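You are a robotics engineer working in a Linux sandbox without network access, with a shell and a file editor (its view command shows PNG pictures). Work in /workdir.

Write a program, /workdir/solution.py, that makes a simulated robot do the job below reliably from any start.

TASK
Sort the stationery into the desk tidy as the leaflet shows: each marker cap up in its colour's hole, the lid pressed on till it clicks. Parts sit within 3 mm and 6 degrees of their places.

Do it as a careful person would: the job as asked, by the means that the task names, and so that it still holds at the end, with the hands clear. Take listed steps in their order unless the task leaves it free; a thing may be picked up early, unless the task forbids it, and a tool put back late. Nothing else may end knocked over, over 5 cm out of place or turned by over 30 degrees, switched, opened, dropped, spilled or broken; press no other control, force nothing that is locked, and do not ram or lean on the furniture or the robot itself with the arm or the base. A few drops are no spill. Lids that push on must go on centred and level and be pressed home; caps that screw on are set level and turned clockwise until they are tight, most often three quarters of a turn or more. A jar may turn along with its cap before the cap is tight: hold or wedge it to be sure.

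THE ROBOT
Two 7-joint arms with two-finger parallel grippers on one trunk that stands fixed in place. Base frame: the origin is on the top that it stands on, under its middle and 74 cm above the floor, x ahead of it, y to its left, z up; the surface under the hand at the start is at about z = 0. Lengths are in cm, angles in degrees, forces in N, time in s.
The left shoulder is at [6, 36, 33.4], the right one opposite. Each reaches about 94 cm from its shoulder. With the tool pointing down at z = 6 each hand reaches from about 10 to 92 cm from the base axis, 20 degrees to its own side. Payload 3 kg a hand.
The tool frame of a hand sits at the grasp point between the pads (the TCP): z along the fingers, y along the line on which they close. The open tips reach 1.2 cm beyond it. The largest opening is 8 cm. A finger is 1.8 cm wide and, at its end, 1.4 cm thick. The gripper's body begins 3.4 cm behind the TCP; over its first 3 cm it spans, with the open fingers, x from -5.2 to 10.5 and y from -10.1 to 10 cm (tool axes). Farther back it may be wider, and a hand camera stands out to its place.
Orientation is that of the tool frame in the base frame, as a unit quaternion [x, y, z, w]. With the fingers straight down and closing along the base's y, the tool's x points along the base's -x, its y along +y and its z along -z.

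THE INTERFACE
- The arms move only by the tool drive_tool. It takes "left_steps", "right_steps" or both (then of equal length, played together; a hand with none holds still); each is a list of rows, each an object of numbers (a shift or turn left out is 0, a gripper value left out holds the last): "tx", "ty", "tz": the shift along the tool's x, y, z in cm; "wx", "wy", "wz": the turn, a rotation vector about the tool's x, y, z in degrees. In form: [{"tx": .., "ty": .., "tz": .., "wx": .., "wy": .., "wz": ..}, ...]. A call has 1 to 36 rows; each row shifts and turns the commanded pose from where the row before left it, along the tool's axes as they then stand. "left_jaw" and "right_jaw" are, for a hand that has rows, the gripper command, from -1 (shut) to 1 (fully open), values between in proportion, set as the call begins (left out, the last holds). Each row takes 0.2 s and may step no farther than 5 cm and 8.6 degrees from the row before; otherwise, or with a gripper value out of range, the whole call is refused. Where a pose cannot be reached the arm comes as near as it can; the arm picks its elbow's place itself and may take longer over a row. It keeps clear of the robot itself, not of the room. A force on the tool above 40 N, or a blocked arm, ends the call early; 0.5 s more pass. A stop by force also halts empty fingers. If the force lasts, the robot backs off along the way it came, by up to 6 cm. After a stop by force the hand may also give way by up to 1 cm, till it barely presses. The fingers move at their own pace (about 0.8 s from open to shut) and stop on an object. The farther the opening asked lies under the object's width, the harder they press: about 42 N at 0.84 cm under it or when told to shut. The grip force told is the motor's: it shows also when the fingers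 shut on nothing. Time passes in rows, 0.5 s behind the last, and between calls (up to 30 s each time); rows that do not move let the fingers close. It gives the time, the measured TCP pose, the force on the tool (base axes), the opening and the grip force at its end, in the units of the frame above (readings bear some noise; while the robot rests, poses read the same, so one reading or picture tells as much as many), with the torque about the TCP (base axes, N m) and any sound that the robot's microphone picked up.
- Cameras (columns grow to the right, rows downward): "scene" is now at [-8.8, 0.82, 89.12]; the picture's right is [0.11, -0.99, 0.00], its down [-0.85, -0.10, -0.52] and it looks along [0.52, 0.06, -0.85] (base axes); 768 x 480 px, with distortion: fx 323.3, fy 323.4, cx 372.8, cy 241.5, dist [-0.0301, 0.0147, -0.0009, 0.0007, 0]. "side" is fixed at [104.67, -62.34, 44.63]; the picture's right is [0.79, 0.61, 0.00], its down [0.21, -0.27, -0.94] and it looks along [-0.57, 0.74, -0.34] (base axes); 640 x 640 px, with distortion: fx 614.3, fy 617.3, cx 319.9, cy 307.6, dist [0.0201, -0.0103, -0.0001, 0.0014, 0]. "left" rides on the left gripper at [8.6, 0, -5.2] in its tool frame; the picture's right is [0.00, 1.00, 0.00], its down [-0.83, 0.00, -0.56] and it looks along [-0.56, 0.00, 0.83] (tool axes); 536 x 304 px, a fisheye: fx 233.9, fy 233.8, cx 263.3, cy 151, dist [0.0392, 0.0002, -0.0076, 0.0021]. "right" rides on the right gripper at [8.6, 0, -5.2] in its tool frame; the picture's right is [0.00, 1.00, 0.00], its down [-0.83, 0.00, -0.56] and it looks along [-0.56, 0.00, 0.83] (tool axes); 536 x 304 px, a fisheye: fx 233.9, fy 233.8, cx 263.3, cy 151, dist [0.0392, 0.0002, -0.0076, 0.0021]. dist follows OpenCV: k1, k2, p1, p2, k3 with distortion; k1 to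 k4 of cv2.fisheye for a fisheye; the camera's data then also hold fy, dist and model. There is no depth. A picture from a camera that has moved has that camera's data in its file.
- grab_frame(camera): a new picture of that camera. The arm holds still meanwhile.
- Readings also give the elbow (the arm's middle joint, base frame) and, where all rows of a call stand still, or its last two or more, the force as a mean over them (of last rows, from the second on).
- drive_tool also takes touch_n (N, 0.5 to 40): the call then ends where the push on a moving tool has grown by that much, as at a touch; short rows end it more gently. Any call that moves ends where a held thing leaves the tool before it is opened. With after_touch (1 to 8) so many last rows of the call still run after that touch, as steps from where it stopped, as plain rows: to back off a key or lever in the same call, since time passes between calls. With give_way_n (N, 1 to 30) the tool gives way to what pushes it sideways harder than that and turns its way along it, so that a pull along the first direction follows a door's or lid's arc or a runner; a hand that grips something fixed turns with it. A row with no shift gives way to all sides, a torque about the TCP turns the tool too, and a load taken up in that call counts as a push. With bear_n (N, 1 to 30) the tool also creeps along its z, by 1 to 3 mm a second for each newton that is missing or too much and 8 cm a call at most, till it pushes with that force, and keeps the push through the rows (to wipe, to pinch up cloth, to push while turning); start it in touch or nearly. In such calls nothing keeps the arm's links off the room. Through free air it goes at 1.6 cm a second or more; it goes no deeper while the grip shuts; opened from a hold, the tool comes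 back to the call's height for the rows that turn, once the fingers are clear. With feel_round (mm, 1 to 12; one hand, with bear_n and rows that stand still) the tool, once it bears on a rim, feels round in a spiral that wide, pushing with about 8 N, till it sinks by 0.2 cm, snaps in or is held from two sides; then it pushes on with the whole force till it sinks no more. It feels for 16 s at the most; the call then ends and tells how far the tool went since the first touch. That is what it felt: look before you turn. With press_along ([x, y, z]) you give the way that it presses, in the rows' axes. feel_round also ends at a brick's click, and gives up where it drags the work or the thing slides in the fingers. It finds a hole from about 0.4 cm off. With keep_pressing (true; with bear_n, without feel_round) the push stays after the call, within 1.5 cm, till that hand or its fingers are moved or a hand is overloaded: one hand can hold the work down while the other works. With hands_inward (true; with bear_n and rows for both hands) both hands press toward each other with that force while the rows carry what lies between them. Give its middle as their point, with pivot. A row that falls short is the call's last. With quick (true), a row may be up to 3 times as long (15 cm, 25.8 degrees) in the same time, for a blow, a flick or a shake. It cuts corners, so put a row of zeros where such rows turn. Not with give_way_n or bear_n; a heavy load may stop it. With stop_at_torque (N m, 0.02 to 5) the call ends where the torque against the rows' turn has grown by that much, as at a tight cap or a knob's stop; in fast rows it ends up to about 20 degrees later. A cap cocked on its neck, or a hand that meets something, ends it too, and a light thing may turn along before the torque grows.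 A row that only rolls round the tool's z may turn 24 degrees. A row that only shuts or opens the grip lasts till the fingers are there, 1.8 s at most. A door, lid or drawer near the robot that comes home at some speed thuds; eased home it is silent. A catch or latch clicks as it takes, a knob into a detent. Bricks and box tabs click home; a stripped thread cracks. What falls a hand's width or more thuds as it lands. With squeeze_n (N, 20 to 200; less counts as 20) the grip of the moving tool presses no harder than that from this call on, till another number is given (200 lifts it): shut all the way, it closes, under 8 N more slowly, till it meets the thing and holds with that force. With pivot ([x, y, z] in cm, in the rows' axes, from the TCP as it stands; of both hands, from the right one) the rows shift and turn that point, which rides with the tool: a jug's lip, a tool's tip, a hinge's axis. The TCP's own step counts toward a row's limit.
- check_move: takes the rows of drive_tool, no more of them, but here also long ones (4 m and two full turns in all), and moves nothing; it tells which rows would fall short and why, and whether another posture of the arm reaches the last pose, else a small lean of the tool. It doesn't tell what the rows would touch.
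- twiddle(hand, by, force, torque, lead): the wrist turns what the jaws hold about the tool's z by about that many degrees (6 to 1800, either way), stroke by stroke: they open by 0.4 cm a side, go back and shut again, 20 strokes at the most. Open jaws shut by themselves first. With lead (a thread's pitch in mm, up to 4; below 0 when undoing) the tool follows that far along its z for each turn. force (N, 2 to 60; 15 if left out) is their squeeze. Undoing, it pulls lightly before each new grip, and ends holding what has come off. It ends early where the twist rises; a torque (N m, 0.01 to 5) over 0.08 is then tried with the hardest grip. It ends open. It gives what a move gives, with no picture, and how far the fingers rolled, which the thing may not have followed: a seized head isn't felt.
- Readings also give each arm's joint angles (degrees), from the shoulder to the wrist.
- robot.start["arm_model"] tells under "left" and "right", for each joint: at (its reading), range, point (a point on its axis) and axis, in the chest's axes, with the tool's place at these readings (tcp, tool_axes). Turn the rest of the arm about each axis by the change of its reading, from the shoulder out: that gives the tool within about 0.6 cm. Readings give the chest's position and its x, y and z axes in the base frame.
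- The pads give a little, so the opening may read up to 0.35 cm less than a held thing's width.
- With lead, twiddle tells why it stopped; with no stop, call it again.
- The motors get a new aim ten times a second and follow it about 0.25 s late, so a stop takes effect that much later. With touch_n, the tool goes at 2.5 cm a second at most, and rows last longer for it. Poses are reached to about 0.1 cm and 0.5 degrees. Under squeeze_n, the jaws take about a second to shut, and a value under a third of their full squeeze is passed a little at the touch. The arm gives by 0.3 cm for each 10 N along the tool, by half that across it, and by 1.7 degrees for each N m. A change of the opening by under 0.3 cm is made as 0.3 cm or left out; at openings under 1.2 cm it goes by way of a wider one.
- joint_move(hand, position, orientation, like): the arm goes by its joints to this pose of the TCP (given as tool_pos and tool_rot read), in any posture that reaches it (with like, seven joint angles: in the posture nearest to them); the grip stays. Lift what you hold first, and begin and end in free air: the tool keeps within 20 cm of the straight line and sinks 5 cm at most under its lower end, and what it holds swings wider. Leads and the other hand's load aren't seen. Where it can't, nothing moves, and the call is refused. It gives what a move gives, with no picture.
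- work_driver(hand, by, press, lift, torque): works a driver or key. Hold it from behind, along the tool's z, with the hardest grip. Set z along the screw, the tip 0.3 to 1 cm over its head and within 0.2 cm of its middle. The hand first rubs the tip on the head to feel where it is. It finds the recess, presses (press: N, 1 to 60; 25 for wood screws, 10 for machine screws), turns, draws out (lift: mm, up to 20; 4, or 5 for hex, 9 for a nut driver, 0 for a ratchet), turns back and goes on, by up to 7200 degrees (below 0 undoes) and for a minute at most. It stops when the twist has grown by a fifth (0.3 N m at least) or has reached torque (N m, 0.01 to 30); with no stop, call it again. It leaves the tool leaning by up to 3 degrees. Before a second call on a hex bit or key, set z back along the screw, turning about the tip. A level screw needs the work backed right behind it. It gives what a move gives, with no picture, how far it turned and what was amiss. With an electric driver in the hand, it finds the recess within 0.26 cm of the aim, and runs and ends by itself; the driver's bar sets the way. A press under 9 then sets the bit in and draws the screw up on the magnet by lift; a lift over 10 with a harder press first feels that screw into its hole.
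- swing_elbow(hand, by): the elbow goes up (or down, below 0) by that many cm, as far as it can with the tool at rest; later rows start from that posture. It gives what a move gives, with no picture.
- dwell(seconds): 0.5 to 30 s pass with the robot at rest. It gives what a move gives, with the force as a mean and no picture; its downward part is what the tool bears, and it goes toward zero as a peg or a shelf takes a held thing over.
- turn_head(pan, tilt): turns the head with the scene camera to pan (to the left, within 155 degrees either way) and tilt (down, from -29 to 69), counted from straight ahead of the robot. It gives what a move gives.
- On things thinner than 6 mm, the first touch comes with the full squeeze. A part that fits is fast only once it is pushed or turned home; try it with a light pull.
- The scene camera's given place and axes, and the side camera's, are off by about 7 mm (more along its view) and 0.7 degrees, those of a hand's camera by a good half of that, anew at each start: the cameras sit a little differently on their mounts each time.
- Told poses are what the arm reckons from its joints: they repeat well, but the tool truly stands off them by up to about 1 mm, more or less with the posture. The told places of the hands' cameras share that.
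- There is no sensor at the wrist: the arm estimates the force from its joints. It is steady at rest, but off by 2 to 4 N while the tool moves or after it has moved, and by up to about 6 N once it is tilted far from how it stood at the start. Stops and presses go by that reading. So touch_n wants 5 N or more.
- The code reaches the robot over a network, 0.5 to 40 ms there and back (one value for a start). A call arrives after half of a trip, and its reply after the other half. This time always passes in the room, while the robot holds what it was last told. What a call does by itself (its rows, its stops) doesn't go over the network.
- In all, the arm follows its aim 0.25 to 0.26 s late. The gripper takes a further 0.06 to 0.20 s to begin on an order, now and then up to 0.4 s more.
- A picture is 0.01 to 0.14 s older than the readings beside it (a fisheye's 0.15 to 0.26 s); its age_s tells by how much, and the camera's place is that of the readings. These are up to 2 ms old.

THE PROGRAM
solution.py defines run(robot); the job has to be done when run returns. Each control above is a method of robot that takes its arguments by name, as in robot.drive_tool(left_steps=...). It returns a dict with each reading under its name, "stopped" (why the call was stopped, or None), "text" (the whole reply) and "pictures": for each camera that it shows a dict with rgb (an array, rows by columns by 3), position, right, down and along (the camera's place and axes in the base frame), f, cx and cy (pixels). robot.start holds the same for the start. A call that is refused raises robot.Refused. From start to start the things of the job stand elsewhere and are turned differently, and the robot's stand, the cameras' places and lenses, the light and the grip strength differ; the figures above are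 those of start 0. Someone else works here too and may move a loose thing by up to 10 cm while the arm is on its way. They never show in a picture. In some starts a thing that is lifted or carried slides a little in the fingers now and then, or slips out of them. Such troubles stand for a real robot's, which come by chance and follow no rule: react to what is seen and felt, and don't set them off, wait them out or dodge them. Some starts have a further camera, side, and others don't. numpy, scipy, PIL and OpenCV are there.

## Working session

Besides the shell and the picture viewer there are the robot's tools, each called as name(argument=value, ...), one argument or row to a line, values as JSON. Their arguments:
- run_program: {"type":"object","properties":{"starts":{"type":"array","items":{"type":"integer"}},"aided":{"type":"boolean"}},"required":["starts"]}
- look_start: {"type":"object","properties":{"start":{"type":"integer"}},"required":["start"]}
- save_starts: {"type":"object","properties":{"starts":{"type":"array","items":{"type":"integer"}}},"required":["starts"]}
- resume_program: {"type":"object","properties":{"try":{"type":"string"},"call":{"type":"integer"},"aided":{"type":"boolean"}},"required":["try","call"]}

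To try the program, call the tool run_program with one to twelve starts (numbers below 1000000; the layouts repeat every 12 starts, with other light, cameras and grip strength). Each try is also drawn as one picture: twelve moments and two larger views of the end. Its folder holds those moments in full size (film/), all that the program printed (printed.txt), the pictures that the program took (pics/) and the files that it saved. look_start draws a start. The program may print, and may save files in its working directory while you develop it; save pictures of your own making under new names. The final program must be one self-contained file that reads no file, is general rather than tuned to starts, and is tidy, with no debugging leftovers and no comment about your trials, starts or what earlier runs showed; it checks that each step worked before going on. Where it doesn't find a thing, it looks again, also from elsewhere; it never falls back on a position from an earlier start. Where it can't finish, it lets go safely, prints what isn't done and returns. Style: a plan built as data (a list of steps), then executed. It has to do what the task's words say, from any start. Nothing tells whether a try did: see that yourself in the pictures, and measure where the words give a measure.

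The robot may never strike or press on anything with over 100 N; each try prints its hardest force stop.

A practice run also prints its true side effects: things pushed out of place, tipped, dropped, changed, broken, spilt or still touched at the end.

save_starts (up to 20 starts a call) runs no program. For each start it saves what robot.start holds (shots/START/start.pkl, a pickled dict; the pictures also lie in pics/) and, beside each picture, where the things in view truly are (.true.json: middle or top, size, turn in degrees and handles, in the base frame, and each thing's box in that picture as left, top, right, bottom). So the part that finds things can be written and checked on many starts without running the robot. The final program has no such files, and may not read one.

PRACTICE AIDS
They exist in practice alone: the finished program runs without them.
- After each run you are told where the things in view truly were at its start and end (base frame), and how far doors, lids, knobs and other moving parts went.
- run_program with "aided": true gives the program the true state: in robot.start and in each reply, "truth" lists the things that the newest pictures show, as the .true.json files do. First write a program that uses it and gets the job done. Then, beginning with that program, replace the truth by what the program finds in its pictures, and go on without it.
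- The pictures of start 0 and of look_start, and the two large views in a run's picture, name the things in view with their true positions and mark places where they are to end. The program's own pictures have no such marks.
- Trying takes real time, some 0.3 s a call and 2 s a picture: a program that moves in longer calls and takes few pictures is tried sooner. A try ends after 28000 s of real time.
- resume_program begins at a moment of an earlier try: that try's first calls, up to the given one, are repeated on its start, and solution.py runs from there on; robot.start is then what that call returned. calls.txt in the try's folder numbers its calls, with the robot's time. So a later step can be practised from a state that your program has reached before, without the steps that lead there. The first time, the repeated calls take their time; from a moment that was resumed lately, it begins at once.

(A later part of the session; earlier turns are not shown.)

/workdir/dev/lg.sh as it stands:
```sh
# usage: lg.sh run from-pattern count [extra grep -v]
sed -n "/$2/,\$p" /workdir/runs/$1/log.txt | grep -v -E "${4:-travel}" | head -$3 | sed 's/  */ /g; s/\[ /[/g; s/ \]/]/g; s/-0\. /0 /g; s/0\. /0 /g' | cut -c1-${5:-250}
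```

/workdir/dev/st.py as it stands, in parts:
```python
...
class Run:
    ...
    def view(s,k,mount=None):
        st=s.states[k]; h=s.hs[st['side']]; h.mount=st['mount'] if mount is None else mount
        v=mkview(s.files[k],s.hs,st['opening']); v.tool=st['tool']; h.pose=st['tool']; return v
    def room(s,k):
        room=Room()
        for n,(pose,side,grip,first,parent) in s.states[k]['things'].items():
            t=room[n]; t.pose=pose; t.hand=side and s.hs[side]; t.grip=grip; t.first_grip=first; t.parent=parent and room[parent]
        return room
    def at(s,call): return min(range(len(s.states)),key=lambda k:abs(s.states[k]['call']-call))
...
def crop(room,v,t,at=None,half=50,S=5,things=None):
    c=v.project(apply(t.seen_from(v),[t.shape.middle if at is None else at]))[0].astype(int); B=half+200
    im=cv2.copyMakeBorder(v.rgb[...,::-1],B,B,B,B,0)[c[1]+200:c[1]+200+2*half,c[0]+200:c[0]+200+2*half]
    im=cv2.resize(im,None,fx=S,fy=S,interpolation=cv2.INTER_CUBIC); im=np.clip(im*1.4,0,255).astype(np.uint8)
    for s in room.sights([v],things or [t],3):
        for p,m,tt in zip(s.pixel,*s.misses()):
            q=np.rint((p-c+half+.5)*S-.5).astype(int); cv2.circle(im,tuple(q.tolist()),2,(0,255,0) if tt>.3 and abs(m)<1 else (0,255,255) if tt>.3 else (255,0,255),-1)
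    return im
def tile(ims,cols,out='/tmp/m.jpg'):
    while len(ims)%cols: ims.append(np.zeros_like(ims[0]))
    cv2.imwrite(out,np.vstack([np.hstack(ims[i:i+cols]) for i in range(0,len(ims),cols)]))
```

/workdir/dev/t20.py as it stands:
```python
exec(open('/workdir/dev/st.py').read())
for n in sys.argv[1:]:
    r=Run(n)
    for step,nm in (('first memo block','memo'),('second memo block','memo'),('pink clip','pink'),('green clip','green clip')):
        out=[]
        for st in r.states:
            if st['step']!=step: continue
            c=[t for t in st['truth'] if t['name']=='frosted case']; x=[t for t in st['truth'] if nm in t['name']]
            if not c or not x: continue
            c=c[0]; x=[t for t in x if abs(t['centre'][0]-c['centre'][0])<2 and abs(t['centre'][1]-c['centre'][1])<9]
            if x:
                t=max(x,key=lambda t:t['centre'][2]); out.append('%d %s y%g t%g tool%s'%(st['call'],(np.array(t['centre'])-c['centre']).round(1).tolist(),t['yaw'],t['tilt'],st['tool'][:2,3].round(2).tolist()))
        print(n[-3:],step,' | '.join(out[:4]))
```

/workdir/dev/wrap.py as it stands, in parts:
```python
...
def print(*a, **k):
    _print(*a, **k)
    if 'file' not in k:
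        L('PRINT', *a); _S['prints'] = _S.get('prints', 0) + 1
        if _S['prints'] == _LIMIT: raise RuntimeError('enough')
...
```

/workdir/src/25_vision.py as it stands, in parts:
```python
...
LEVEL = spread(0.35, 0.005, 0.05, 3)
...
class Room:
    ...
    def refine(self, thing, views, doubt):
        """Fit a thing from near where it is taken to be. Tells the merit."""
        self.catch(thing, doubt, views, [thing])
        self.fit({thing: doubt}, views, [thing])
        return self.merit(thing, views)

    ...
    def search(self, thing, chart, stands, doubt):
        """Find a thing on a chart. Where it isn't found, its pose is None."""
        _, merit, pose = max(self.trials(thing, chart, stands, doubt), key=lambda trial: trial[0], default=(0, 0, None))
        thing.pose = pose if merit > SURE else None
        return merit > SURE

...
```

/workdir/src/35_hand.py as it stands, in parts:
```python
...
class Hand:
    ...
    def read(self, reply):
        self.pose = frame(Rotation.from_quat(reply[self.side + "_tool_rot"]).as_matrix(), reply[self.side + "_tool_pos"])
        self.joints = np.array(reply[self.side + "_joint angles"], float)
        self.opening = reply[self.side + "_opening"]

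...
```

run_program(
  starts=[137,138,139,140,141,147],
  aided=true,
)

```text
start 137: the program ran to its end; ended at 1138 s after 664 calls; force stops 0; side effects: none; picture: runs/017_start137/film.png
truly, at the start (base frame, cm): bamboo base middle [46.5, 11.8, 1.8], turned 90.0 degrees; mesh pot middle [42.5, -13.2, 5.4], turned 98.0 degrees; marker grid middle [54.5, -13.7, 3.1], turned 170.0 degrees; red flipchart marker middle [62.8, -6.9, 1.7], turned 96.0 degrees; black flipchart marker middle [62.7, -0.7, 1.7], turned -94.0 degrees; green flipchart marker middle [62.6, 5.1, 1.7], turned 83.0 degrees; blue flipchart marker middle [62.6, 10.8, 1.7], turned 94.0 degrees; frosted case middle [46.0, 36.8, 3.2], turned -178.0 degrees; divider middle [48.0, -26.7, 3.4], turned 90.0 degrees; memo block middle [64.5, 24.1, 1.8], turned -74.0 degrees; divider middle [48.0, -22.7, 3.4], turned 90.0 degrees; memo block middle [65.2, 32.1, 1.8], turned 101.0 degrees; big pink clip middle [65.0, -16.2, 1.4], turned 160.0 degrees; big green clip middle [68.7, 42.3, 1.2], turned 75.0 degrees; frosted lid middle [46.0, 50.0, 2.3], turned -180.0 degrees; slotted block middle [48.0, -24.7, 1.7], turned 90.0 degrees
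truly, at the end (base frame, cm): bamboo base middle [46.5, 11.8, 1.8], turned 90.0 degrees; mesh pot middle [46.5, 0.1, 6.4], turned 90.0 degrees; marker grid middle [46.6, 0.1, 10.9], turned 90.0 degrees; red flipchart marker middle [48.4, -1.6, 9.1], turned 44.0 degrees; black flipchart marker middle [44.8, -1.6, 9.1], turned 0.0 degrees; green flipchart marker middle [48.3, 1.8, 9.1], turned 113.0 degrees; blue flipchart marker middle [44.7, 1.8, 9.1], turned 180.0 degrees; frosted case middle [46.5, 16.9, 4.2], turned 90.0 degrees; divider middle [46.5, 13.2, 4.3], turned -90.0 degrees; memo block middle [46.4, 16.9, 3.2], turned -90.0 degrees; divider middle [46.5, 20.7, 4.3], turned -90.0 degrees; memo block middle [46.5, 16.9, 4.9], turned 90.0 degrees; big pink clip middle [46.3, 9.9, 2.8], turned 90.0 degrees; big green clip middle [46.4, 23.9, 2.8], turned 89.0 degrees; frosted lid middle [46.5, 16.9, 7.1], turned 90.0 degrees; slotted block middle [47.9, -24.5, 1.7], turned 89.0 degrees
pink clip: not in its place
green clip: not in its place
Everything is in its place.

start 138: the program ran to its end; ended at 1019 s after 615 calls; force stops 0; side effects: none; picture: runs/017_start138/film.png
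truly, at the start (base frame, cm): bamboo base middle [46.5, 11.8, 1.8], turned 90.0 degrees; mesh pot middle [42.5, -13.2, 5.4], turned 98.0 degrees; marker grid middle [54.5, -13.7, 3.1], turned 170.0 degrees; red flipchart marker middle [62.8, -6.9, 1.7], turned 96.0 degrees; black flipchart marker middle [62.7, -0.6, 1.7], turned -94.0 degrees; green flipchart marker middle [62.6, 5.1, 1.7], turned 83.0 degrees; blue flipchart marker middle [62.6, 10.9, 1.7], turned 94.0 degrees; frosted case middle [46.0, 36.8, 3.2], turned -178.0 degrees; divider middle [48.0, -26.7, 3.4], turned 90.0 degrees; memo block middle [65.7, 20.4, 1.8], turned 87.0 degrees; divider middle [48.0, -22.7, 3.4], turned 90.0 degrees; memo block middle [64.5, 28.3, 1.8], turned 104.0 degrees; big pink clip middle [65.0, -16.2, 1.4], turned 160.0 degrees; big green clip middle [64.5, 39.9, 1.4], turned 25.0 degrees; frosted lid middle [46.0, 50.0, 2.3], turned -180.0 degrees; stationery board middle [52.5, 12.8, 0.5], turned 90.0 degrees
truly, at the end (base frame, cm): bamboo base middle [46.5, 11.8, 1.8], turned 90.0 degrees; mesh pot middle [46.5, 0.1, 6.4], turned 90.0 degrees; marker grid middle [46.4, 0.1, 10.9], turned 90.0 degrees; red flipchart marker middle [48.3, -1.7, 9.1], turned 43.0 degrees; black flipchart marker middle [44.7, -1.5, 9.1], turned 0.0 degrees; green flipchart marker middle [48.1, 1.8, 9.1], turned 111.0 degrees; blue flipchart marker middle [44.5, 1.8, 9.1], turned 180.0 degrees; frosted case middle [46.6, 17.0, 4.2], turned 90.0 degrees; divider middle [46.6, 13.2, 4.3], turned -90.0 degrees; memo block middle [46.6, 17.0, 3.2], turned 90.0 degrees; divider middle [46.6, 20.7, 4.3], turned -90.0 degrees; memo block middle [46.6, 16.9, 4.9], turned 90.0 degrees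; big pink clip middle [46.5, 9.9, 2.8], turned 89.0 degrees; big green clip middle [46.8, 23.9, 2.8], turned 90.0 degrees; frosted lid middle [46.6, 17.0, 7.1], turned 90.0 degrees; slotted block middle [48.0, -23.8, 1.7], turned 88.0 degrees
pink clip: not in its place
Everything is in its place.

start 139: the program ran to its end; ended at 1531 s after 908 calls; force stops 0; side effects: none; picture: runs/017_start139/film.png
truly, at the start (base frame, cm): bamboo base middle [45.0, 15.3, 1.8], turned -103.0 degrees; mesh pot middle [42.5, -8.2, 5.4], turned 98.0 degrees; marker grid middle [54.5, -8.7, 3.1], turned 170.0 degrees; red flipchart marker middle [62.8, -1.9, 1.7], turned 96.0 degrees; black flipchart marker middle [62.7, 4.3, 1.7], turned -94.0 degrees; green flipchart marker middle [62.6, 10.1, 1.7], turned 83.0 degrees; blue flipchart marker middle [62.6, 15.8, 1.7], turned 94.0 degrees; frosted case middle [46.0, 41.8, 3.2], turned -178.0 degrees; divider middle [48.0, -21.7, 3.4], turned 90.0 degrees; memo block middle [67.7, 23.6, 1.8], turned -3.0 degrees; divider middle [48.0, -17.7, 3.4], turned 90.0 degrees; memo block middle [69.2, 34.1, 1.8], turned -172.0 degrees; big pink clip middle [65.0, -11.2, 1.4], turned 160.0 degrees; big green clip middle [64.5, 44.8, 1.4], turned 25.0 degrees; frosted lid middle [46.0, 55.0, 2.3], turned 180.0 degrees; slotted block middle [48.0, -19.7, 1.7], turned 90.0 degrees
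truly, at the end (base frame, cm): bamboo base middle [45.0, 15.3, 1.8], turned -102.0 degrees; mesh pot middle [47.5, 26.8, 6.4], turned 78.0 degrees; marker grid middle [47.4, 26.7, 10.9], turned -102.0 degrees; red flipchart marker middle [46.1, 28.7, 9.1], turned 168.0 degrees; black flipchart marker middle [49.4, 28.1, 9.1], turned 78.0 degrees; green flipchart marker middle [45.4, 25.4, 9.1], turned -13.0 degrees; blue flipchart marker middle [48.8, 24.7, 9.1], turned 78.0 degrees; frosted case middle [43.8, 10.1, 4.2], turned 78.0 degrees; divider middle [44.6, 13.8, 4.3], turned -102.0 degrees; memo block middle [43.8, 10.1, 4.9], turned 78.0 degrees; divider middle [43.1, 6.5, 4.3], turned -102.0 degrees; memo block middle [43.8, 10.1, 3.2], turned -102.0 degrees; big pink clip middle [45.3, 16.9, 2.8], turned -102.0 degrees; big green clip middle [42.4, 3.2, 2.8], turned -102.0 degrees; frosted lid middle [43.8, 10.1, 7.1], turned 78.0 degrees; slotted block middle [48.0, -18.7, 1.7], turned 89.0 degrees
case: the case doesn't go in
Everything is in its place.

start 140: the program ran to its end; ended at 1204 s after 711 calls; force stops 0; side effects: none; picture: runs/017_start140/film.png
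truly, at the start (base frame, cm): bamboo base middle [46.5, 11.8, 1.8], turned 90.0 degrees; mesh pot middle [42.5, -13.2, 5.4], turned 98.0 degrees; marker grid middle [54.5, -13.7, 3.1], turned 170.0 degrees; red flipchart marker middle [62.8, -6.9, 1.7], turned 96.0 degrees; black flipchart marker middle [62.7, -0.7, 1.7], turned -94.0 degrees; green flipchart marker middle [62.6, 5.1, 1.7], turned 83.0 degrees; blue flipchart marker middle [62.6, 10.8, 1.7], turned 94.0 degrees; frosted case middle [46.0, 36.8, 3.2], turned -178.0 degrees; divider middle [48.0, -26.7, 3.4], turned 90.0 degrees; memo block middle [68.1, 19.0, 1.8], turned -7.0 degrees; divider middle [48.0, -22.7, 3.4], turned 90.0 degrees; memo block middle [59.8, 24.0, 1.8], turned -163.0 degrees; big pink clip middle [65.0, -16.2, 1.4], turned 160.0 degrees; big green clip middle [64.5, 39.8, 1.4], turned 25.0 degrees; frosted lid middle [36.0, 50.5, 2.3], turned 179.0 degrees; stationery board middle [52.5, 12.8, 0.5], turned 90.0 degrees
truly, at the end (base frame, cm): bamboo base middle [46.8, 11.9, 1.8], turned 90.0 degrees; mesh pot middle [46.8, 0.1, 6.4], turned 90.0 degrees; marker grid middle [46.7, 0.1, 10.9], turned 90.0 degrees; red flipchart marker middle [48.5, -1.6, 9.1], turned 45.0 degrees; black flipchart marker middle [44.8, -1.6, 9.1], turned 0.0 degrees; green flipchart marker middle [48.5, 1.8, 9.1], turned 113.0 degrees; blue flipchart marker middle [44.9, 1.8, 9.1], turned 178.0 degrees; frosted case middle [46.7, 17.0, 4.2], turned 90.0 degrees; divider middle [46.8, 13.3, 4.3], turned -90.0 degrees; memo block middle [46.7, 16.9, 3.2], turned 91.0 degrees; divider middle [46.6, 20.8, 4.3], turned -90.0 degrees; memo block middle [46.7, 17.2, 4.9], turned -89.0 degrees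; big pink clip middle [46.8, 10.2, 2.8], turned 90.0 degrees; big green clip middle [46.9, 24.0, 2.8], turned 91.0 degrees; frosted lid middle [46.7, 17.0, 7.1], turned 90.0 degrees; slotted block middle [48.0, -23.8, 1.7], turned 88.0 degrees
pink clip: not in its place
green clip: not in its place
Everything is in its place.

start 141: the program ran to its end; ended at 1229 s after 742 calls; force stops 0; side effects: none; picture: runs/017_start141/film.png
truly, at the start (base frame, cm): bamboo base middle [46.5, 11.8, 1.8], turned 90.0 degrees; mesh pot middle [37.1, -14.5, 5.4], turned 21.0 degrees; marker grid middle [54.5, -13.7, 3.1], turned 170.0 degrees; red flipchart marker middle [62.8, -6.9, 1.7], turned 96.0 degrees; black flipchart marker middle [62.7, -0.6, 1.7], turned -94.0 degrees; green flipchart marker middle [62.6, 5.1, 1.7], turned 83.0 degrees; blue flipchart marker middle [62.6, 10.9, 1.7], turned 94.0 degrees; frosted case middle [46.0, 36.8, 3.2], turned -178.0 degrees; divider middle [48.0, -26.7, 3.4], turned 90.0 degrees; memo block middle [56.8, 26.4, 1.8], turned -177.0 degrees; divider middle [48.0, -22.7, 3.4], turned 90.0 degrees; memo block middle [69.5, 27.6, 1.8], turned 166.0 degrees; big pink clip middle [65.0, -16.2, 1.4], turned 160.0 degrees; big green clip middle [64.5, 39.9, 1.4], turned 25.0 degrees; frosted lid middle [46.0, 50.0, 2.3], turned -180.0 degrees; slotted block middle [48.0, -24.7, 1.7], turned 90.0 degrees
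truly, at the end (base frame, cm): bamboo base middle [46.6, 11.6, 1.8], turned 90.0 degrees; mesh pot middle [46.6, -0.1, 6.4], turned 0.0 degrees; marker grid middle [46.6, -0.1, 10.9], turned 90.0 degrees; red flipchart marker middle [48.4, -1.8, 9.1], turned 45.0 degrees; black flipchart marker middle [44.9, -1.8, 9.1], turned 0.0 degrees; green flipchart marker middle [48.3, 1.6, 9.1], turned 113.0 degrees; blue flipchart marker middle [44.8, 1.6, 9.1], turned 180.0 degrees; frosted case middle [46.5, 16.7, 4.2], turned 90.0 degrees; divider middle [46.5, 13.0, 4.3], turned -90.0 degrees; memo block middle [46.5, 16.6, 3.2], turned -90.0 degrees; divider middle [46.5, 20.5, 4.3], turned -90.0 degrees; memo block middle [46.5, 16.7, 4.9], turned -90.0 degrees; big pink clip middle [46.5, 9.9, 2.8], turned 90.0 degrees; big green clip middle [46.4, 23.7, 2.8], turned 90.0 degrees; frosted lid middle [46.5, 16.7, 7.1], turned -90.0 degrees; slotted block middle [48.0, -24.2, 1.7], turned 88.0 degrees
lid: the fingers didn't get hold of the lid
Everything is in its place.

start 147: the program ran to its end; ended at 1204 s after 717 calls; force stops 0; side effects: none; picture: runs/017_start147/film.png
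truly, at the start (base frame, cm): bamboo base middle [46.5, 11.8, 1.8], turned 90.0 degrees; mesh pot middle [34.9, -19.2, 5.4], turned 107.0 degrees; marker grid middle [54.5, -13.7, 3.1], turned 170.0 degrees; red flipchart marker middle [62.8, -6.9, 1.7], turned 96.0 degrees; black flipchart marker middle [62.7, -0.6, 1.7], turned -94.0 degrees; green flipchart marker middle [62.6, 5.1, 1.7], turned 83.0 degrees; blue flipchart marker middle [62.6, 10.9, 1.7], turned 94.0 degrees; frosted case middle [46.0, 36.8, 3.2], turned -178.0 degrees; divider middle [48.0, -26.7, 3.4], turned 90.0 degrees; memo block middle [63.5, 18.8, 1.8], turned 81.0 degrees; divider middle [48.0, -22.7, 3.4], turned 90.0 degrees; memo block middle [64.5, 28.3, 1.8], turned 104.0 degrees; big pink clip middle [65.0, -16.2, 1.4], turned 160.0 degrees; big green clip middle [64.5, 39.9, 1.4], turned 25.0 degrees; frosted lid middle [46.0, 50.0, 2.3], turned -180.0 degrees; slotted block middle [48.0, -24.7, 1.7], turned 90.0 degrees
truly, at the end (base frame, cm): bamboo base middle [46.5, 11.8, 1.8], turned 90.0 degrees; mesh pot middle [46.6, 0.1, 6.4], turned 90.0 degrees; marker grid middle [46.6, 0.1, 10.9], turned 90.0 degrees; red flipchart marker middle [48.4, -1.6, 9.1], turned 44.0 degrees; black flipchart marker middle [44.9, -1.6, 9.1], turned 0.0 degrees; green flipchart marker middle [48.3, 1.8, 9.1], turned 113.0 degrees; blue flipchart marker middle [44.7, 1.8, 9.1], turned -180.0 degrees; frosted case middle [46.4, 16.9, 4.2], turned 90.0 degrees; divider middle [46.4, 20.7, 4.3], turned -90.0 degrees; memo block middle [46.4, 17.0, 3.2], turned 90.0 degrees; divider middle [46.4, 13.2, 4.3], turned -90.0 degrees; memo block middle [46.4, 17.0, 4.9], turned 89.0 degrees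; big pink clip middle [46.4, 10.0, 2.8], turned 91.0 degrees; big green clip middle [46.7, 23.8, 2.8], turned 90.0 degrees; frosted lid middle [46.4, 16.9, 7.1], turned 90.0 degrees; slotted block middle [47.9, -24.1, 1.7], turned 84.0 degrees
first divider: stopped in row 4 (right hand): the held thing left the tool; the commanded pose is now the measured one
green clip: not in its place
green clip: not in its place
Everything is in its place.
```

```bash
cd /workdir && cat > dev/sm.py <<'E'
import sys,re,glob
for pat in sys.argv[1:]:
  for f in sorted(glob.glob('/workdir/runs/%s*/log.txt'%pat)):
    out=[]
    for l in open(f):
        w=l.split()
        if len(w)<3: continue
        if w[2]=='=====': out.append('| '+''.join(x[:3] for x in w[3:5]))
        elif w[2]=='lower':
            z=float(re.findall(r'(-?[\d.]+)\s*\]',l)[-1]); out.append(('ok' if w[3]=='True' else 'X')+('c' if w[5]!='1' else '')+('%.1f'%z if w[3]!='True' else ''))
        elif w[2]=='seated' and 'False' in l: m=re.search(r'False (\d) \[\s*([\d.]+)',l); out.append('S%s:%s'%m.groups())
        elif w[2]=='PRINT' and 'not in its' not in l and 'Everything' not in l: out.append('!%s(%s)'%(w[0],l.split(': ',1)[-1][:45].strip()))
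        elif w[2]=='search' and 'False' in l: out.append('lost')
        elif 'Traceback' in l: out.append('CRASH')
    s=' '.join(out); s=re.sub(r'\| \w+ ok (?=\|)','. ',s+' |')
    print(f.split('/')[-2],s)
E
python3 dev/sm.py 017; for s in 138 139 147; do bash dev/lg.sh 017_start$s "== first div" 200 "travel|choose|line_up|seated|lower" 200 | grep -E "divider|approach|jaws 0|stop" | head -9; echo; done
```

```text
017_start137 . . . . . . . . . . . | pincli ok S1:0.29 S3:0.28 S1:0.21 | grecli ok S1:0.27 S3:0.22 S1:0.21 | lid ok S1:0.45 |
017_start138 . . . . . . . . . . . | pincli ok S1:0.27 S3:0.26 . | lid ok S1:0.45 |
017_start139 . . . . . . | cas X0.5 Xc0.5 Xc0.5 Xc0.5 Xc0.5 !352(the case doesn't go in) X0.4 Xc0.4 Xc0.7 okc lost . | secdiv X4.2 Xc3.3 okc lost . | secmem ok S1:0.17 . | grecli ok S1:0.25 | lid ok S1:0.55 |
017_start140 | pot X0.8 okc . . . . . . | firdiv ok S1:0.59 . . | secmem ok S1:0.36 | pincli ok S1:0.21 S3:0.26 | grecli ok S1:0.16 S3:0.23 S1:0.26 | lid ok S1:0.55 |
017_start141 . | gri ok S1:0.19 . . . . | cas X0.6 okc lost S1:0.61 . . . . . | grecli ok S1:0.21 | lid !659(the fingers didn't get hold of the lid) ok S1:0.44 |
017_start147 . . . | blumar X8.9 X8.9 X9.0 ok . . . | firdiv !355(stopped in row 4 (right hand): the held thing) ok . . | secmem ok S1:0.18 | pincli ok S1:0.18 | grecli ok S1:0.31 S3:0.39 S1:0.38 S3:0.38 S1:0.31 . |
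 319 544.3 ===== first divider
 327 559.1 search first divider True [48.23 -26.49 1.41] y89.1 l0.0 [(1.54, 0.84), (1.41, 0.84), (0.79, 0.33), (1.07, 0.61)] TRUE d[0.23 0.21 -0.04] dy-0.9 tilt0
 327 559.1 approach [48.23 -26.49 1.41] y89.1 l0.0 [0 -0.01 0.04 0.05 -0.09 -0.01] TRUE d[0.23 0.21 -0.04] dy-0.9 tilt0
 335 572.3 jaws 0 0.18 [48.28 -26.43 4.96]
 355 604.6 ===== second divider
 360 617.7 search second divider True [48.46 -21.87 1.4] y87.9 l0.0 [(1.4, 0.77), (1.37, 0.79), (0.99, 0.5), (1.06, 0.57)] TRUE d[0.36 0.33 -0.05] dy-1.1 tilt6
 365 622.9 search second divider True [48.44 -21.87 1.4] y87.9 l0.0 [(1.36, 0.74), (1.3, 0.73), (1.01, 0.52), (0.97, 0.47)] TRUE d[0.34 0.33 -0.05] dy-1.1 tilt6
 365 622.9 approach [48.44 -21.87 1.4] y87.9 l0.0 [0.01 0.02 0.07 0 -0.08 0.01] TRUE d[0.34 0.33 -0.05] dy-1.1 tilt6
 373 635.6 jaws 0 0.18 [48.32 -21.85 5.]

 502 836.9 ===== first divider
 508 858.9 search first divider True [48.14 -21.42 1.41] y89.3 l0.0 [(1.51, 0.8), (1.37, 0.81), (0.98, 0.52), (0.94, 0.5)] TRUE d[0.14 0.28 -0.04] dy-0.7 tilt0
 508 858.9 approach [48.14 -21.42 1.41] y89.3 l0.0 [0.02 -0.04 0 0.03 0.02 -0.02] TRUE d[0.14 0.28 -0.04] dy-0.7 tilt0
 516 872.6 jaws 0 0.18 [48.23 -21.43 4.9]
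 534 900.9 ===== second divider
 539 913.7 search second divider True [48.38 -16.76 1.39] y88.3 l0.0 [(1.39, 0.76), (1.33, 0.75), (0.89, 0.42), (1.12, 0.66)] TRUE d[0.38 0.44 -0.06] dy-0.7 tilt6
 544 919.0 search second divider True [48.5 -16.76 1.39] y88.5 l0.0 [(1.36, 0.74), (1.3, 0.74), (0.98, 0.49), (0.85, 0.38)] TRUE d[0.5 0.44 -0.06] dy-0.5 tilt6
 544 919.0 approach [48.5 -16.76 1.39] y88.5 l0.0 [0.03 -0.03 0.02 0.02 -0.01 0.01] TRUE d[0.5 0.44 -0.06] dy-0.5 tilt6
 552 932.6 jaws 0 0.18 [48.5 -16.7 4.9]

 336 584.8 ===== first divider
 344 600.1 search first divider True [48.15 -22.53 1.39] y88.5 l0.0 [(1.33, 0.63), (1.36, 0.71), (1.06, 0.48), (0.92, 0.43)] TRUE d[0.15 0.17 -0.06] dy-1.5 tilt0
 344 600.1 approach [48.15 -22.53 1.39] y88.5 l0.0 [0.01 -0.02 0.03 0.02 -0.04 -0.01] TRUE d[0.15 0.17 -0.06] dy-1.5 tilt0
 352 613.3 jaws 0 0.19 [48.29 -22.56 4.96]
 355 617.9 stop stopped in row 4 (right hand): the held thing left the tool; the commanded pose is now the measured one [] [48.28, -22.54, 18.23] [0.3, -0.2, -2.3] 0.0 [-7.9, -3.4, 25.8, 147.6, 2.5, 3
 355 617.9 PRINT first divider: stopped in row 4 (right hand): the held thing left the tool; the commanded pose is now the measured one
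 370 637.9 search first divider True [48.13 -22.42 1.43] y88.1 l1.5 [(1.5, 0.91), (1.19, 0.63), (1.46, 0.91), (1.22, 0.67), (0.54, 0.0), (0.52, 0.0), (1.19, 0.67), (1.2, 0.69), (1.09, 0.59)] TRUE d[0.
 375 651.2 search first divider True [48.13 -22.36 1.4] y86.3 l0.0 [(1.39, 0.71), (1.34, 0.71), (1.17, 0.59), (0.96, 0.49)] TRUE d[0.13 0.14 -0.05] dy-1.7 tilt0
 375 651.2 approach [48.13 -22.36 1.4] y86.3 l0.0 [0 -0.01 0.04 0.01 -0.06 -0.01] TRUE d[0.13 0.14 -0.05] dy-1.7 tilt0
```

```bash
cd /workdir && cat > /tmp/a.py <<'E'
exec(open('/workdir/dev/st.py').read())
ims=[]
for n,c,nm in (('017_start138',327,'first divider'),('017_start138',360,'second divider'),('017_start147',344,'first divider')):
    r=Run(n); k=r.at(c); v=r.view(k); room=r.room(k); t=room[nm]
    ims.append(crop(room,v,t,half=90,S=3))
    room.refine(t,[v],LEVEL); ims.append(crop(room,v,t,half=90,S=3))
tile(ims[::2]+ims[1::2],3)
E
python3 /tmp/a.py; bash dev/lg.sh 017_start139 "== case" 34 "travel|choose|jaws" 235
```

```text
 279 494.0 ===== case
 284 507.9 search case True [45.78 41.87 0.92] y2.0 l0.0 [(1.48, 0.94), (1.41, 0.93), (1.27, 0.83), (1.07, 0.64)] TRUE d[-0.22 0.07 0.02] dy0.0 tilt0
 284 507.9 approach [45.78 41.87 0.92] y2.0 l0.0 [0.03 -0.09 0.07 0.12 0.08 -0.02] TRUE d[-0.22 0.07 0.02] dy0.0 tilt0
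 298 532.2 line_up grip [0 -0.02 -0.01 -0.1 0.03 -0.03] [1. 0.95 16.] TRUE d[0.06 0.2 0.16] dy0.4 tilt0 | parent [0.94 0.92 96.] TRUE d[-0.08 -0.02 -0.04] dy0.3 tilt0 drift [0 -0.07 0.09 -0.06 0.01 -0.08]
 303 537.9 line_up grip [-0.01 -0.02 -0.01 0 0.01 -0.08] [1. 0.96 16.] TRUE d[0.04 0.21 0.13] dy0.5 tilt0 | parent [0.96 0.87 9.] TRUE d[-0.08 -0.02 -0.04] dy0.3 tilt0 drift [-0.03 -0.07 0.09 -0.07 0.02 0.21]
 307 543.9 stop touch [] [48.17, 9.17, 5.91] [-0.6, 1.2, 0.5] 0.3 
 307 543.9 lower False entry 1 height 0.00 [0.01 0 0.46]
 309 545.2 line_up grip [-0.01 0 -0.04 -0.8 -0.03 0.09] [0.9 0.96 29.] TRUE d[0.11 0.25 0.11] dy0.3 tilt2 | parent [0.97 0.87 9.] TRUE d[-0.08 -0.02 -0.04] dy0.3 tilt0 drift [-0.01 -0.08 0.09 -0.07 0.02 0.29]
 318 558.1 stop touch [] [48.32, 9.04, 5.91] [-0.8, 0.4, 0.5] 0.3 
 318 558.1 lower False entry 5 height 0.00 [0.08 -0.02 0.49]
 320 559.4 line_up grip [0 -0.04 -0.06 -0.96 -0.03 -0.07] [0.96 0.96 22.] TRUE d[0.11 0.28 0.13] dy0.0 tilt2 | parent [0.95 0.87 9.] TRUE d[-0.08 -0.02 -0.04] dy0.3 tilt0 drift [-0.02 -0.08 0.09 -0.07 0.02 0.35]
 329 573.2 stop touch [] [48.1, 8.99, 5.93] [0.4, -0.3, 2.6] 0.3 
 329 573.2 lower False entry 5 height 0.00 [0.03 -0.1 0.52]
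 331 574.5 line_up grip [-0.02 -0.02 -0.07 -1.01 -0.04 -0.08] [0.96 0.95 23.] TRUE d[0.07 0.2 0.14] dy-0.1 tilt2 | parent [0.86 0.87 9.] TRUE d[0.02 -0.02 -0.04] dy0.3 tilt0 drift [-0.1 -0.06 0.08 -0.06 0.05 0.28]
 340 587.0 stop touch [] [48.25, 9.38, 5.83] [-2.1, 0.5, 0.6] 0.3 
 340 587.0 lower False entry 5 height 0.00 [0.04 0.1 0.45]
 342 588.3 line_up grip [0.03 0 -0.06 -0.86 -0.04 0.08] [0.87 0.95 30.] TRUE d[0.03 0.28 0.06] dy-0.2 tilt2 | parent [0.95 0.87 9.] TRUE d[0.02 -0.02 -0.04] dy0.3 tilt0 drift [-0.1 -0.06 0.08 -0.07 0.05 0.33]
 351 602.2 stop touch [] [48.03, 9.3, 5.89] [0.4, 0.4, 1.5] 0.3 
 351 602.2 lower False entry 5 height 0.00 [0.03 0.02 0.5]
 352 603.6 PRINT case: the case doesn't go in
 369 635.0 search base True [44.69 15.41 0.93] y-103.0 l0.0 [(1.35, 0.81), (1.27, 0.78), (1.29, 0.81), (1.03, 0.59), (1.03, 0.59), (0.93, 0.5)] TRUE d[-0.01 0.01 0.03] dy-0.0 tilt0
 376 656.0 line_up grip [-0.03 -0.02 0 -0.37 -0.05 -0.11] [0.74 0.95 30.] TRUE d[0.09 0.2 0.06] dy0.3 tilt2 | parent [0.92 0.92 96.] TRUE d[-0.01 0.01 0.] dy-0.0 tilt0 drift [-0.03 -0.1 0.11 -0.08 0.03 -0.05]
 380 660.7 line_up grip [0 0 -0.04 -0.8 -0.03 -0.01] [0.68 0.96 16.] TRUE d[0.1 0.29 0.11] dy-0.1 tilt2 | parent [0.97 0.87 9.] TRUE d[-0.01 0.01 0.] dy-0.0 tilt0 drift [-0.04 -0.11 0.11 -0.1 0.04 0.29]
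 386 668.9 stop touch [] [47.93, 9.3, 5.9] [-1.3, 1.7, 1.9] 0.3 
 386 668.9 lower False entry 1 height 0.00 [0.06 0.04 0.42]
 388 670.3 line_up grip [-0.22 -0.02 -0.05 -0.09 -2.2 -0.08] [1. 0.96 15.] TRUE d[-0.03 -0.05 0.1] dy-0.2 tilt2 | parent [0.9 0.87 9.] TRUE d[-0.01 0.01 0.] dy-0.0 tilt0 drift [-0.05 -0.1 0.11 -0.1 0.04 0.32]
 394 676.1 line_up grip [-0.01 0.01 0.02 -0.24 -0.03 0.06] [0.96 0.96 16.] TRUE d[0.02 0.23 0.06] dy0.2 tilt0 | parent [1. 0.87 9.] TRUE d[-0.01 0.01 0.] dy-0.0 tilt0 drift [-0.05 -0.11 0.11 -0.1 0.04 0.41]
 400 682.0 line_up grip [-0.01 0 -0.05 -0.84 -0.03 0.06] [0.91 0.95 30.] TRUE d[0.04 0.24 0.09] dy-0.4 tilt2 | parent [0.99 0.87 9.] TRUE d[-0.01 0.01 0.] dy-0.0 tilt0 drift [-0.07 -0.1 0.11 -0.1 0.05 0.41]
 409 694.7 stop touch [] [48.0, 9.03, 5.88] [-1.9, 0.1, -0.6] 0.3 
 409 694.7 lower False entry 5 height 0.00 [0.08 -0.12 0.42]
 411 696.0 line_up grip [0.01 0.04 -0.08 -1.02 -0.07 0.1] [0.96 0.95 23.] TRUE d[0.07 0.28 0.06] dy-0.0 tilt2 | parent [0.96 0.87 9.] TRUE d[-0.01 0.01 0.] dy-0.0 tilt0 drift [-0.04 -0.11 0.11 -0.11 0.04 0.48]
 416 705.4 stop touch [] [47.73, 9.02, 6.16] [1.4, 0.2, 3.4] 0.3 
 416 705.4 lower False entry 5 height 0.00 [0.01 -0.16 0.72]
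 418 706.7 line_up grip [0 -0.01 -0.01 0.28 -0.08 -0.02] [1. 0.97 16.] TRUE d[0.02 0.2 0.15] dy0.0 tilt1 | parent [0.92 0.87 9.] TRUE d[-0.01 0.01 0.] dy-0.0 tilt0 drift [-0.03 -0.12 0.11 -0.11 0.04 0.49]
```

View /tmp/m.jpg

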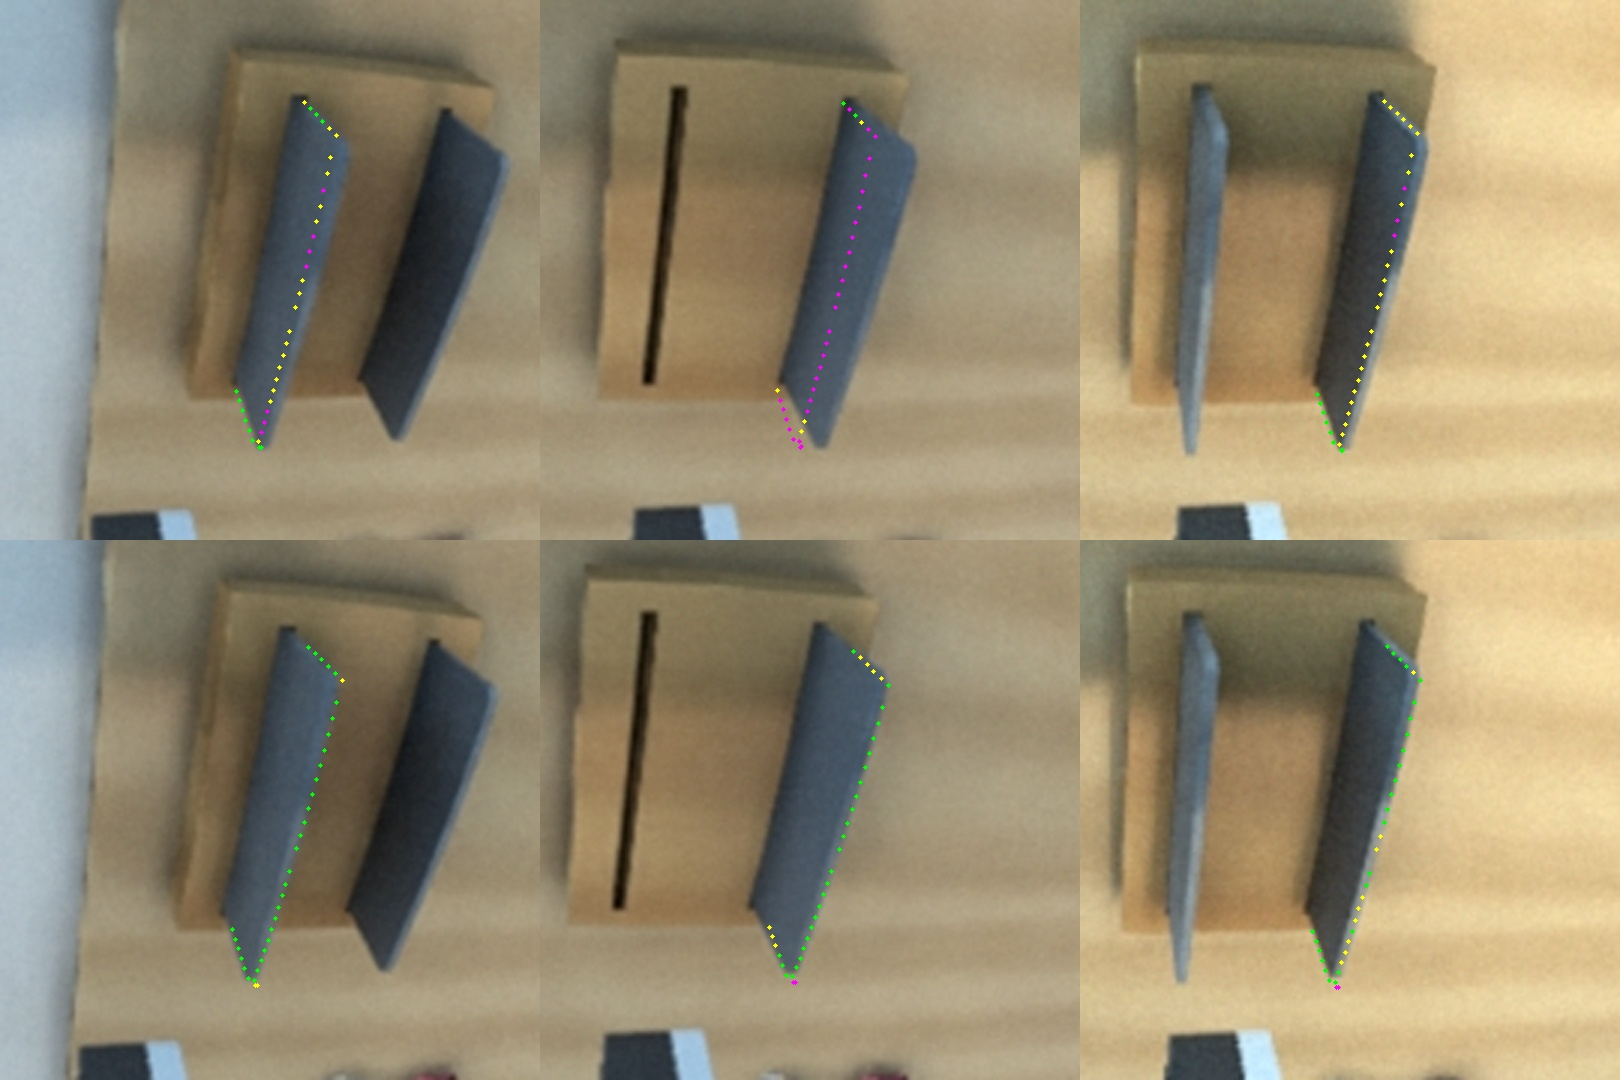

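```bash
cd /workdir && for s in 147 140; do bash dev/lg.sh 017_start$s "== pink" 60 "travel|jaws|stop|PRINT|search" 235 | sed '/== lid/,$d' | sed 's/| parent \[[^]]*\]/|/'; done; python3 dev/t20.py 017_start137 017_start138 | grep clip | cut -c1-200
```

```text
 520 885.1 ===== pink clip
 520 885.1 choose pink clip left 3 [40 72. 4. 48. -4. 60 22.]
 525 896.0 approach [64.94 -16.2 0.9] y159.4 l0.0 [0 0 0 0 0 0.] TRUE d[-0.06 0 -0.] dy-0.6 tilt5
 540 919.6 line_up grip [0.02 0.03 0.16 -2.41 0.1 0.03] [0.67 0.96 44.] TRUE d[0.11 0 -0.] dy-0.9 tilt5 | TRUE d[0.08 -0.1 -0.04] dy0.1 tilt0 drift [-0.15 0.05 0.13 -0.08 -0.02 -0.13]
 546 926.0 line_up grip [-0.03 -0.08 0.23 -0.9 -0.05 0.14] [0.74 0.93 44.] TRUE d[-0.08 -0.01 -0.06] dy-0.5 tilt3 | TRUE d[0.08 -0.1 -0.04] dy0.1 tilt0 drift [-0.15 0.08 0.13 -0.06 0.05 -0.15]
 552 934.2 lower True entry 1 height 4.20 [-0.06 -0.04 4.3]
 556 939.1 seated pink clip False 1 [0.18 0.88] [0.18 0.04 0 0 0 -0.88] [0.91 0.92 50.] TRUE d[0.06 0.07 -0.04] dy-1.8 tilt5
 571 967.2 seated pink clip True 3 [0.03 0.74] [0.03 0.01 0 0.02 0.01 -0.73] [0.86 0.99 147.] TRUE d[0.09 -0.07 -0.04] dy-1.6 tilt5
 571 967.2 ===== green clip
 571 967.2 choose green clip left 1 [-2. 37. 0 115. 0 27. -65.]
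 579 987.2 approach [64.47 39.93 0.89] y24.1 l0.0 [0.05 -0.04 0.06 0.09 0.16 0.] TRUE d[-0.03 0.03 -0.01] dy-0.9 tilt5
 590 1004.4 line_up grip [-0.02 0 -0.09 -0.35 0.03 0.02] [0.81 0.92 44.] TRUE d[0.04 -0.01 0.2] dy0.2 tilt5 | TRUE d[0.08 -0.1 -0.04] dy0.1 tilt0 drift [-0.04 0.07 0.09 -0.35 -0.02 -0.1]
 595 1009.6 line_up grip [0.19 0.02 0.08 -0.52 -0.05 -0.02] [0.72 0.97 44.] TRUE d[-0.17 -0.05 -0.05] dy0.3 tilt5 | TRUE d[0.08 -0.1 -0.04] dy0.1 tilt0 drift [-0.01 0.09 0.11 -0.44 -0.03 -0.12]
 601 1018.2 lower True entry 1 height 4.00 [0.05 -0.09 4.01]
 605 1023.0 seated green clip False 1 [0.31 1.56] [-0.01 -0.31 0 -0.03 -0.01 -1.55] [0.87 0.97 54.] TRUE d[-0.03 -0.01 -0.04] dy-1.4 tilt5
 617 1037.4 seated green clip False 3 [0.39 1.67] [0 -0.39 0 -0.01 0 -1.66] [0.84 0.98 157.] TRUE d[0.06 0 -0.05] dy-1.6 tilt5
 617 1037.4 choose green clip left 5 [9. 19. 6. 148. 3. 15. -80.]
 622 1045.3 approach [46.92 23.97 2.18] y86.8 l3.3 [0.12 -0.05 0.12 0.08 0.07 -0.06] TRUE d[0.14 0.1 -0.12] dy-3.2 tilt5
 634 1064.7 seated green clip False 1 [0.38 0.33] [-0.12 -0.37 0 -0.01 0 0.33] [0.89 0.62 48.] TRUE d[0.03 -0.12 -0.04] dy0.4 tilt5
 646 1082.3 seated green clip False 3 [0.38 1.6] [0 -0.38 0 0.02 -0.01 -1.6] [0.8 0.99 157.] TRUE d[0.05 0 -0.04] dy-1.5 tilt5
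 646 1082.3 choose green clip left 5 [9. 19. 6. 148. 3. 15. -80.]
 651 1089.5 approach [46.89 23.93 2.14] y86.6 l3.2 [0.15 -0.05 0.1 0.1 0.09 -0.09] TRUE d[0.11 0.05 -0.16] dy-3.4 tilt5
 660 1105.5 seated green clip False 1 [0.31 0.78] [0.13 -0.28 0 -0.03 -0.03 -0.78] [0.92 0.7 47.] TRUE d[0.05 0.13 -0.04] dy-0.7 tilt5
 672 1123.1 seated green clip True 3 [0.26 1.02] [0.02 -0.26 0 0.01 0 -1.01] [0.82 0.98 157.] TRUE d[0.02 0.02 -0.04] dy-0.9 tilt5
 517 886.9 ===== pink clip
 517 886.9 choose pink clip left 3 [40 72. 4. 48. -4. 60 22.]
 522 897.9 approach [64.93 -16.2 0.89] y159.4 l0.0 [0 0 0 0 0 0.] TRUE d[-0.07 0 -0.01] dy-0.6 tilt5
 537 921.7 line_up grip [0.1 0.03 0.23 -1.26 -0.04 0.02] [0.77 0.81 45.] TRUE d[0.05 0.08 -0.15] dy-0.2 tilt5 | TRUE d[-0.1 -0.07 -0.] dy0.1 tilt0 drift [0.22 0.11 -0.01 0.06 -0.48 -0.1]
 539 923.6 line_up grip [-0.06 0.02 0.02 0.17 0 -0.08] [0.73 0.81 41.] TRUE d[0.02 -0.02 0.1] dy0.1 tilt4 | TRUE d[-0.1 -0.07 -0.] dy0.1 tilt0 drift [0.22 0.16 0.03 0.03 -0.42 -0.14]
 545 931.5 lower True entry 1 height 4.40 [-0.07 0.05 4.39]
 549 936.2 seated pink clip False 1 [0.21 0.86] [0.18 -0.11 0 0.01 -0.01 0.85] [0.88 0.91 49.] TRUE d[-0.18 -0.09 -0.] dy1.0 tilt5
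 564 964.5 seated pink clip False 3 [0.26 0.75] [0.2 -0.16 0 0 -0.01 -0.74] [0.9 0.98 157.] TRUE d[-0.13 -0.06 -0.] dy-0.6 tilt5
 564 964.5 choose pink clip left 5 [22. 24. 8. 139. -4. 17. -57.]
 572 985.3 approach [46.73 10.25 2.23] y91.4 l2.1 [-0.17 0.13 0.11 0.03 -0.04 -0.1] TRUE d[-0.16 -0.13 -0.07] dy1.4 tilt5
 580 998.9 seated pink clip True 1 [0.12 0.38] [0.02 -0.12 0 0.02 -0.02 0.37] [0.87 0.83 48.] TRUE d[-0.16 -0.05 -0.] dy0.5 tilt5
 580 998.9 ===== green clip
 580 998.9 choose green clip left 1 [-2. 38. 0 115. 0 27. -66.]
 585 1005.9 approach [64.45 39.81 0.9] y23.9 l0.0 [-0.17 0.07 0.03 0.11 0.03 0.01] TRUE d[-0.05 -0.09 -0.] dy-1.1 tilt5
 599 1027.1 line_up grip [0.02 -0.01 0.17 0.39 0.07 -0.04] [0.65 0.97 44.] TRUE d[-0.05 0.02 -0.17] dy-1.0 tilt5 | TRUE d[-0.1 0.03 -0.] dy0.1 tilt0 drift [0.13 -0.07 0.03 -0.02 -0.02 -0.04]
 605 1033.5 line_up grip [0.09 -0.02 0.14 0.55 0.01 -0.16] [0.68 0.97 44.] TRUE d[-0.17 -0.04 -0.11] dy-0.5 tilt5 | TRUE d[-0.1 0.03 -0.] dy0.1 tilt0 drift [0.13 -0.05 0.03 0 0.01 -0.05]
 607 1037.3 lower True entry 1 height 3.90 [0.03 -0.02 3.89]
 611 1042.0 seated green clip False 1 [0.16 1.7] [-0.06 -0.15 0 -0.01 0 1.69] [0.89 0.97 54.] TRUE d[-0.16 -0.02 0.] dy0.8 tilt5
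 623 1056.3 seated green clip False 3 [0.23 0.66] [0.01 -0.23 0 0 -0.01 0.66] [0.83 0.99 157.] TRUE d[-0.08 0.04 -0.] dy-0.2 tilt5
 623 1056.3 choose green clip left 5 [10 19. 5. 147. -4. 17. -71.]
 628 1065.2 approach [46.91 23.97 2.18] y85.7 l3.1 [-0.16 0.05 0.08 0.12 -0.05 -0.03] TRUE d[0.04 0.07 -0.13] dy-5.3 tilt5
 637 1080.4 seated green clip False 1 [0.26 0.29] [-0.05 -0.26 0 0.02 0.01 0.29] [0.84 0.77 46.] TRUE d[0.05 -0.01 0.] dy-0.6 tilt5
 649 1097.6 seated green clip True 3 [0.24 0.9] [0.11 -0.21 0 -0.01 0 -0.89] [0.83 0.99 157.] TRUE d[0 0.15 -0.] dy-1.8 tilt5
137 pink clip 463 [0.0, -7.0, 8.3] y90 t5 tool[46.52, 10.02] | 469 [0.2, -7.1, 4.5] y90 t4 tool[46.73, 9.95] | 477 [-0.3, -7.0, -1.4] y90 t5 tool[46.83, 9.96] | 484 [-0.3, -7.0, -1.4] y90 t5 tool[48.9
137 green clip 550 [-0.1, 6.9, 8.3] y89 t5 tool[48.99, 23.84] | 556 [-0.1, 6.9, 4.4] y89 t5 tool[49.06, 23.84] | 566 [-0.2, 6.9, -1.4] y90 t5 tool[48.9, 23.76] | 570 [-0.2, 6.9, -1.4] y90 t5 tool[48.8
138 pink clip 475 [-0.2, -7.1, 8.3] y90 t5 tool[46.43, 10.08] | 477 [0.1, -7.1, 4.4] y90 t4 tool[46.7, 10.04] | 482 [-0.3, -7.0, -1.4] y90 t5 tool[46.93, 10.15] | 489 [-0.3, -7.0, -1.4] y90 t5 tool[49
138 green clip 537 [0.0, 6.8, 8.3] y91 t5 tool[48.99, 23.86] | 539 [0.1, 6.9, 4.3] y91 t5 tool[49.13, 23.92] | 549 [0.2, 6.9, -1.4] y90 t5 tool[49.19, 23.98]
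```

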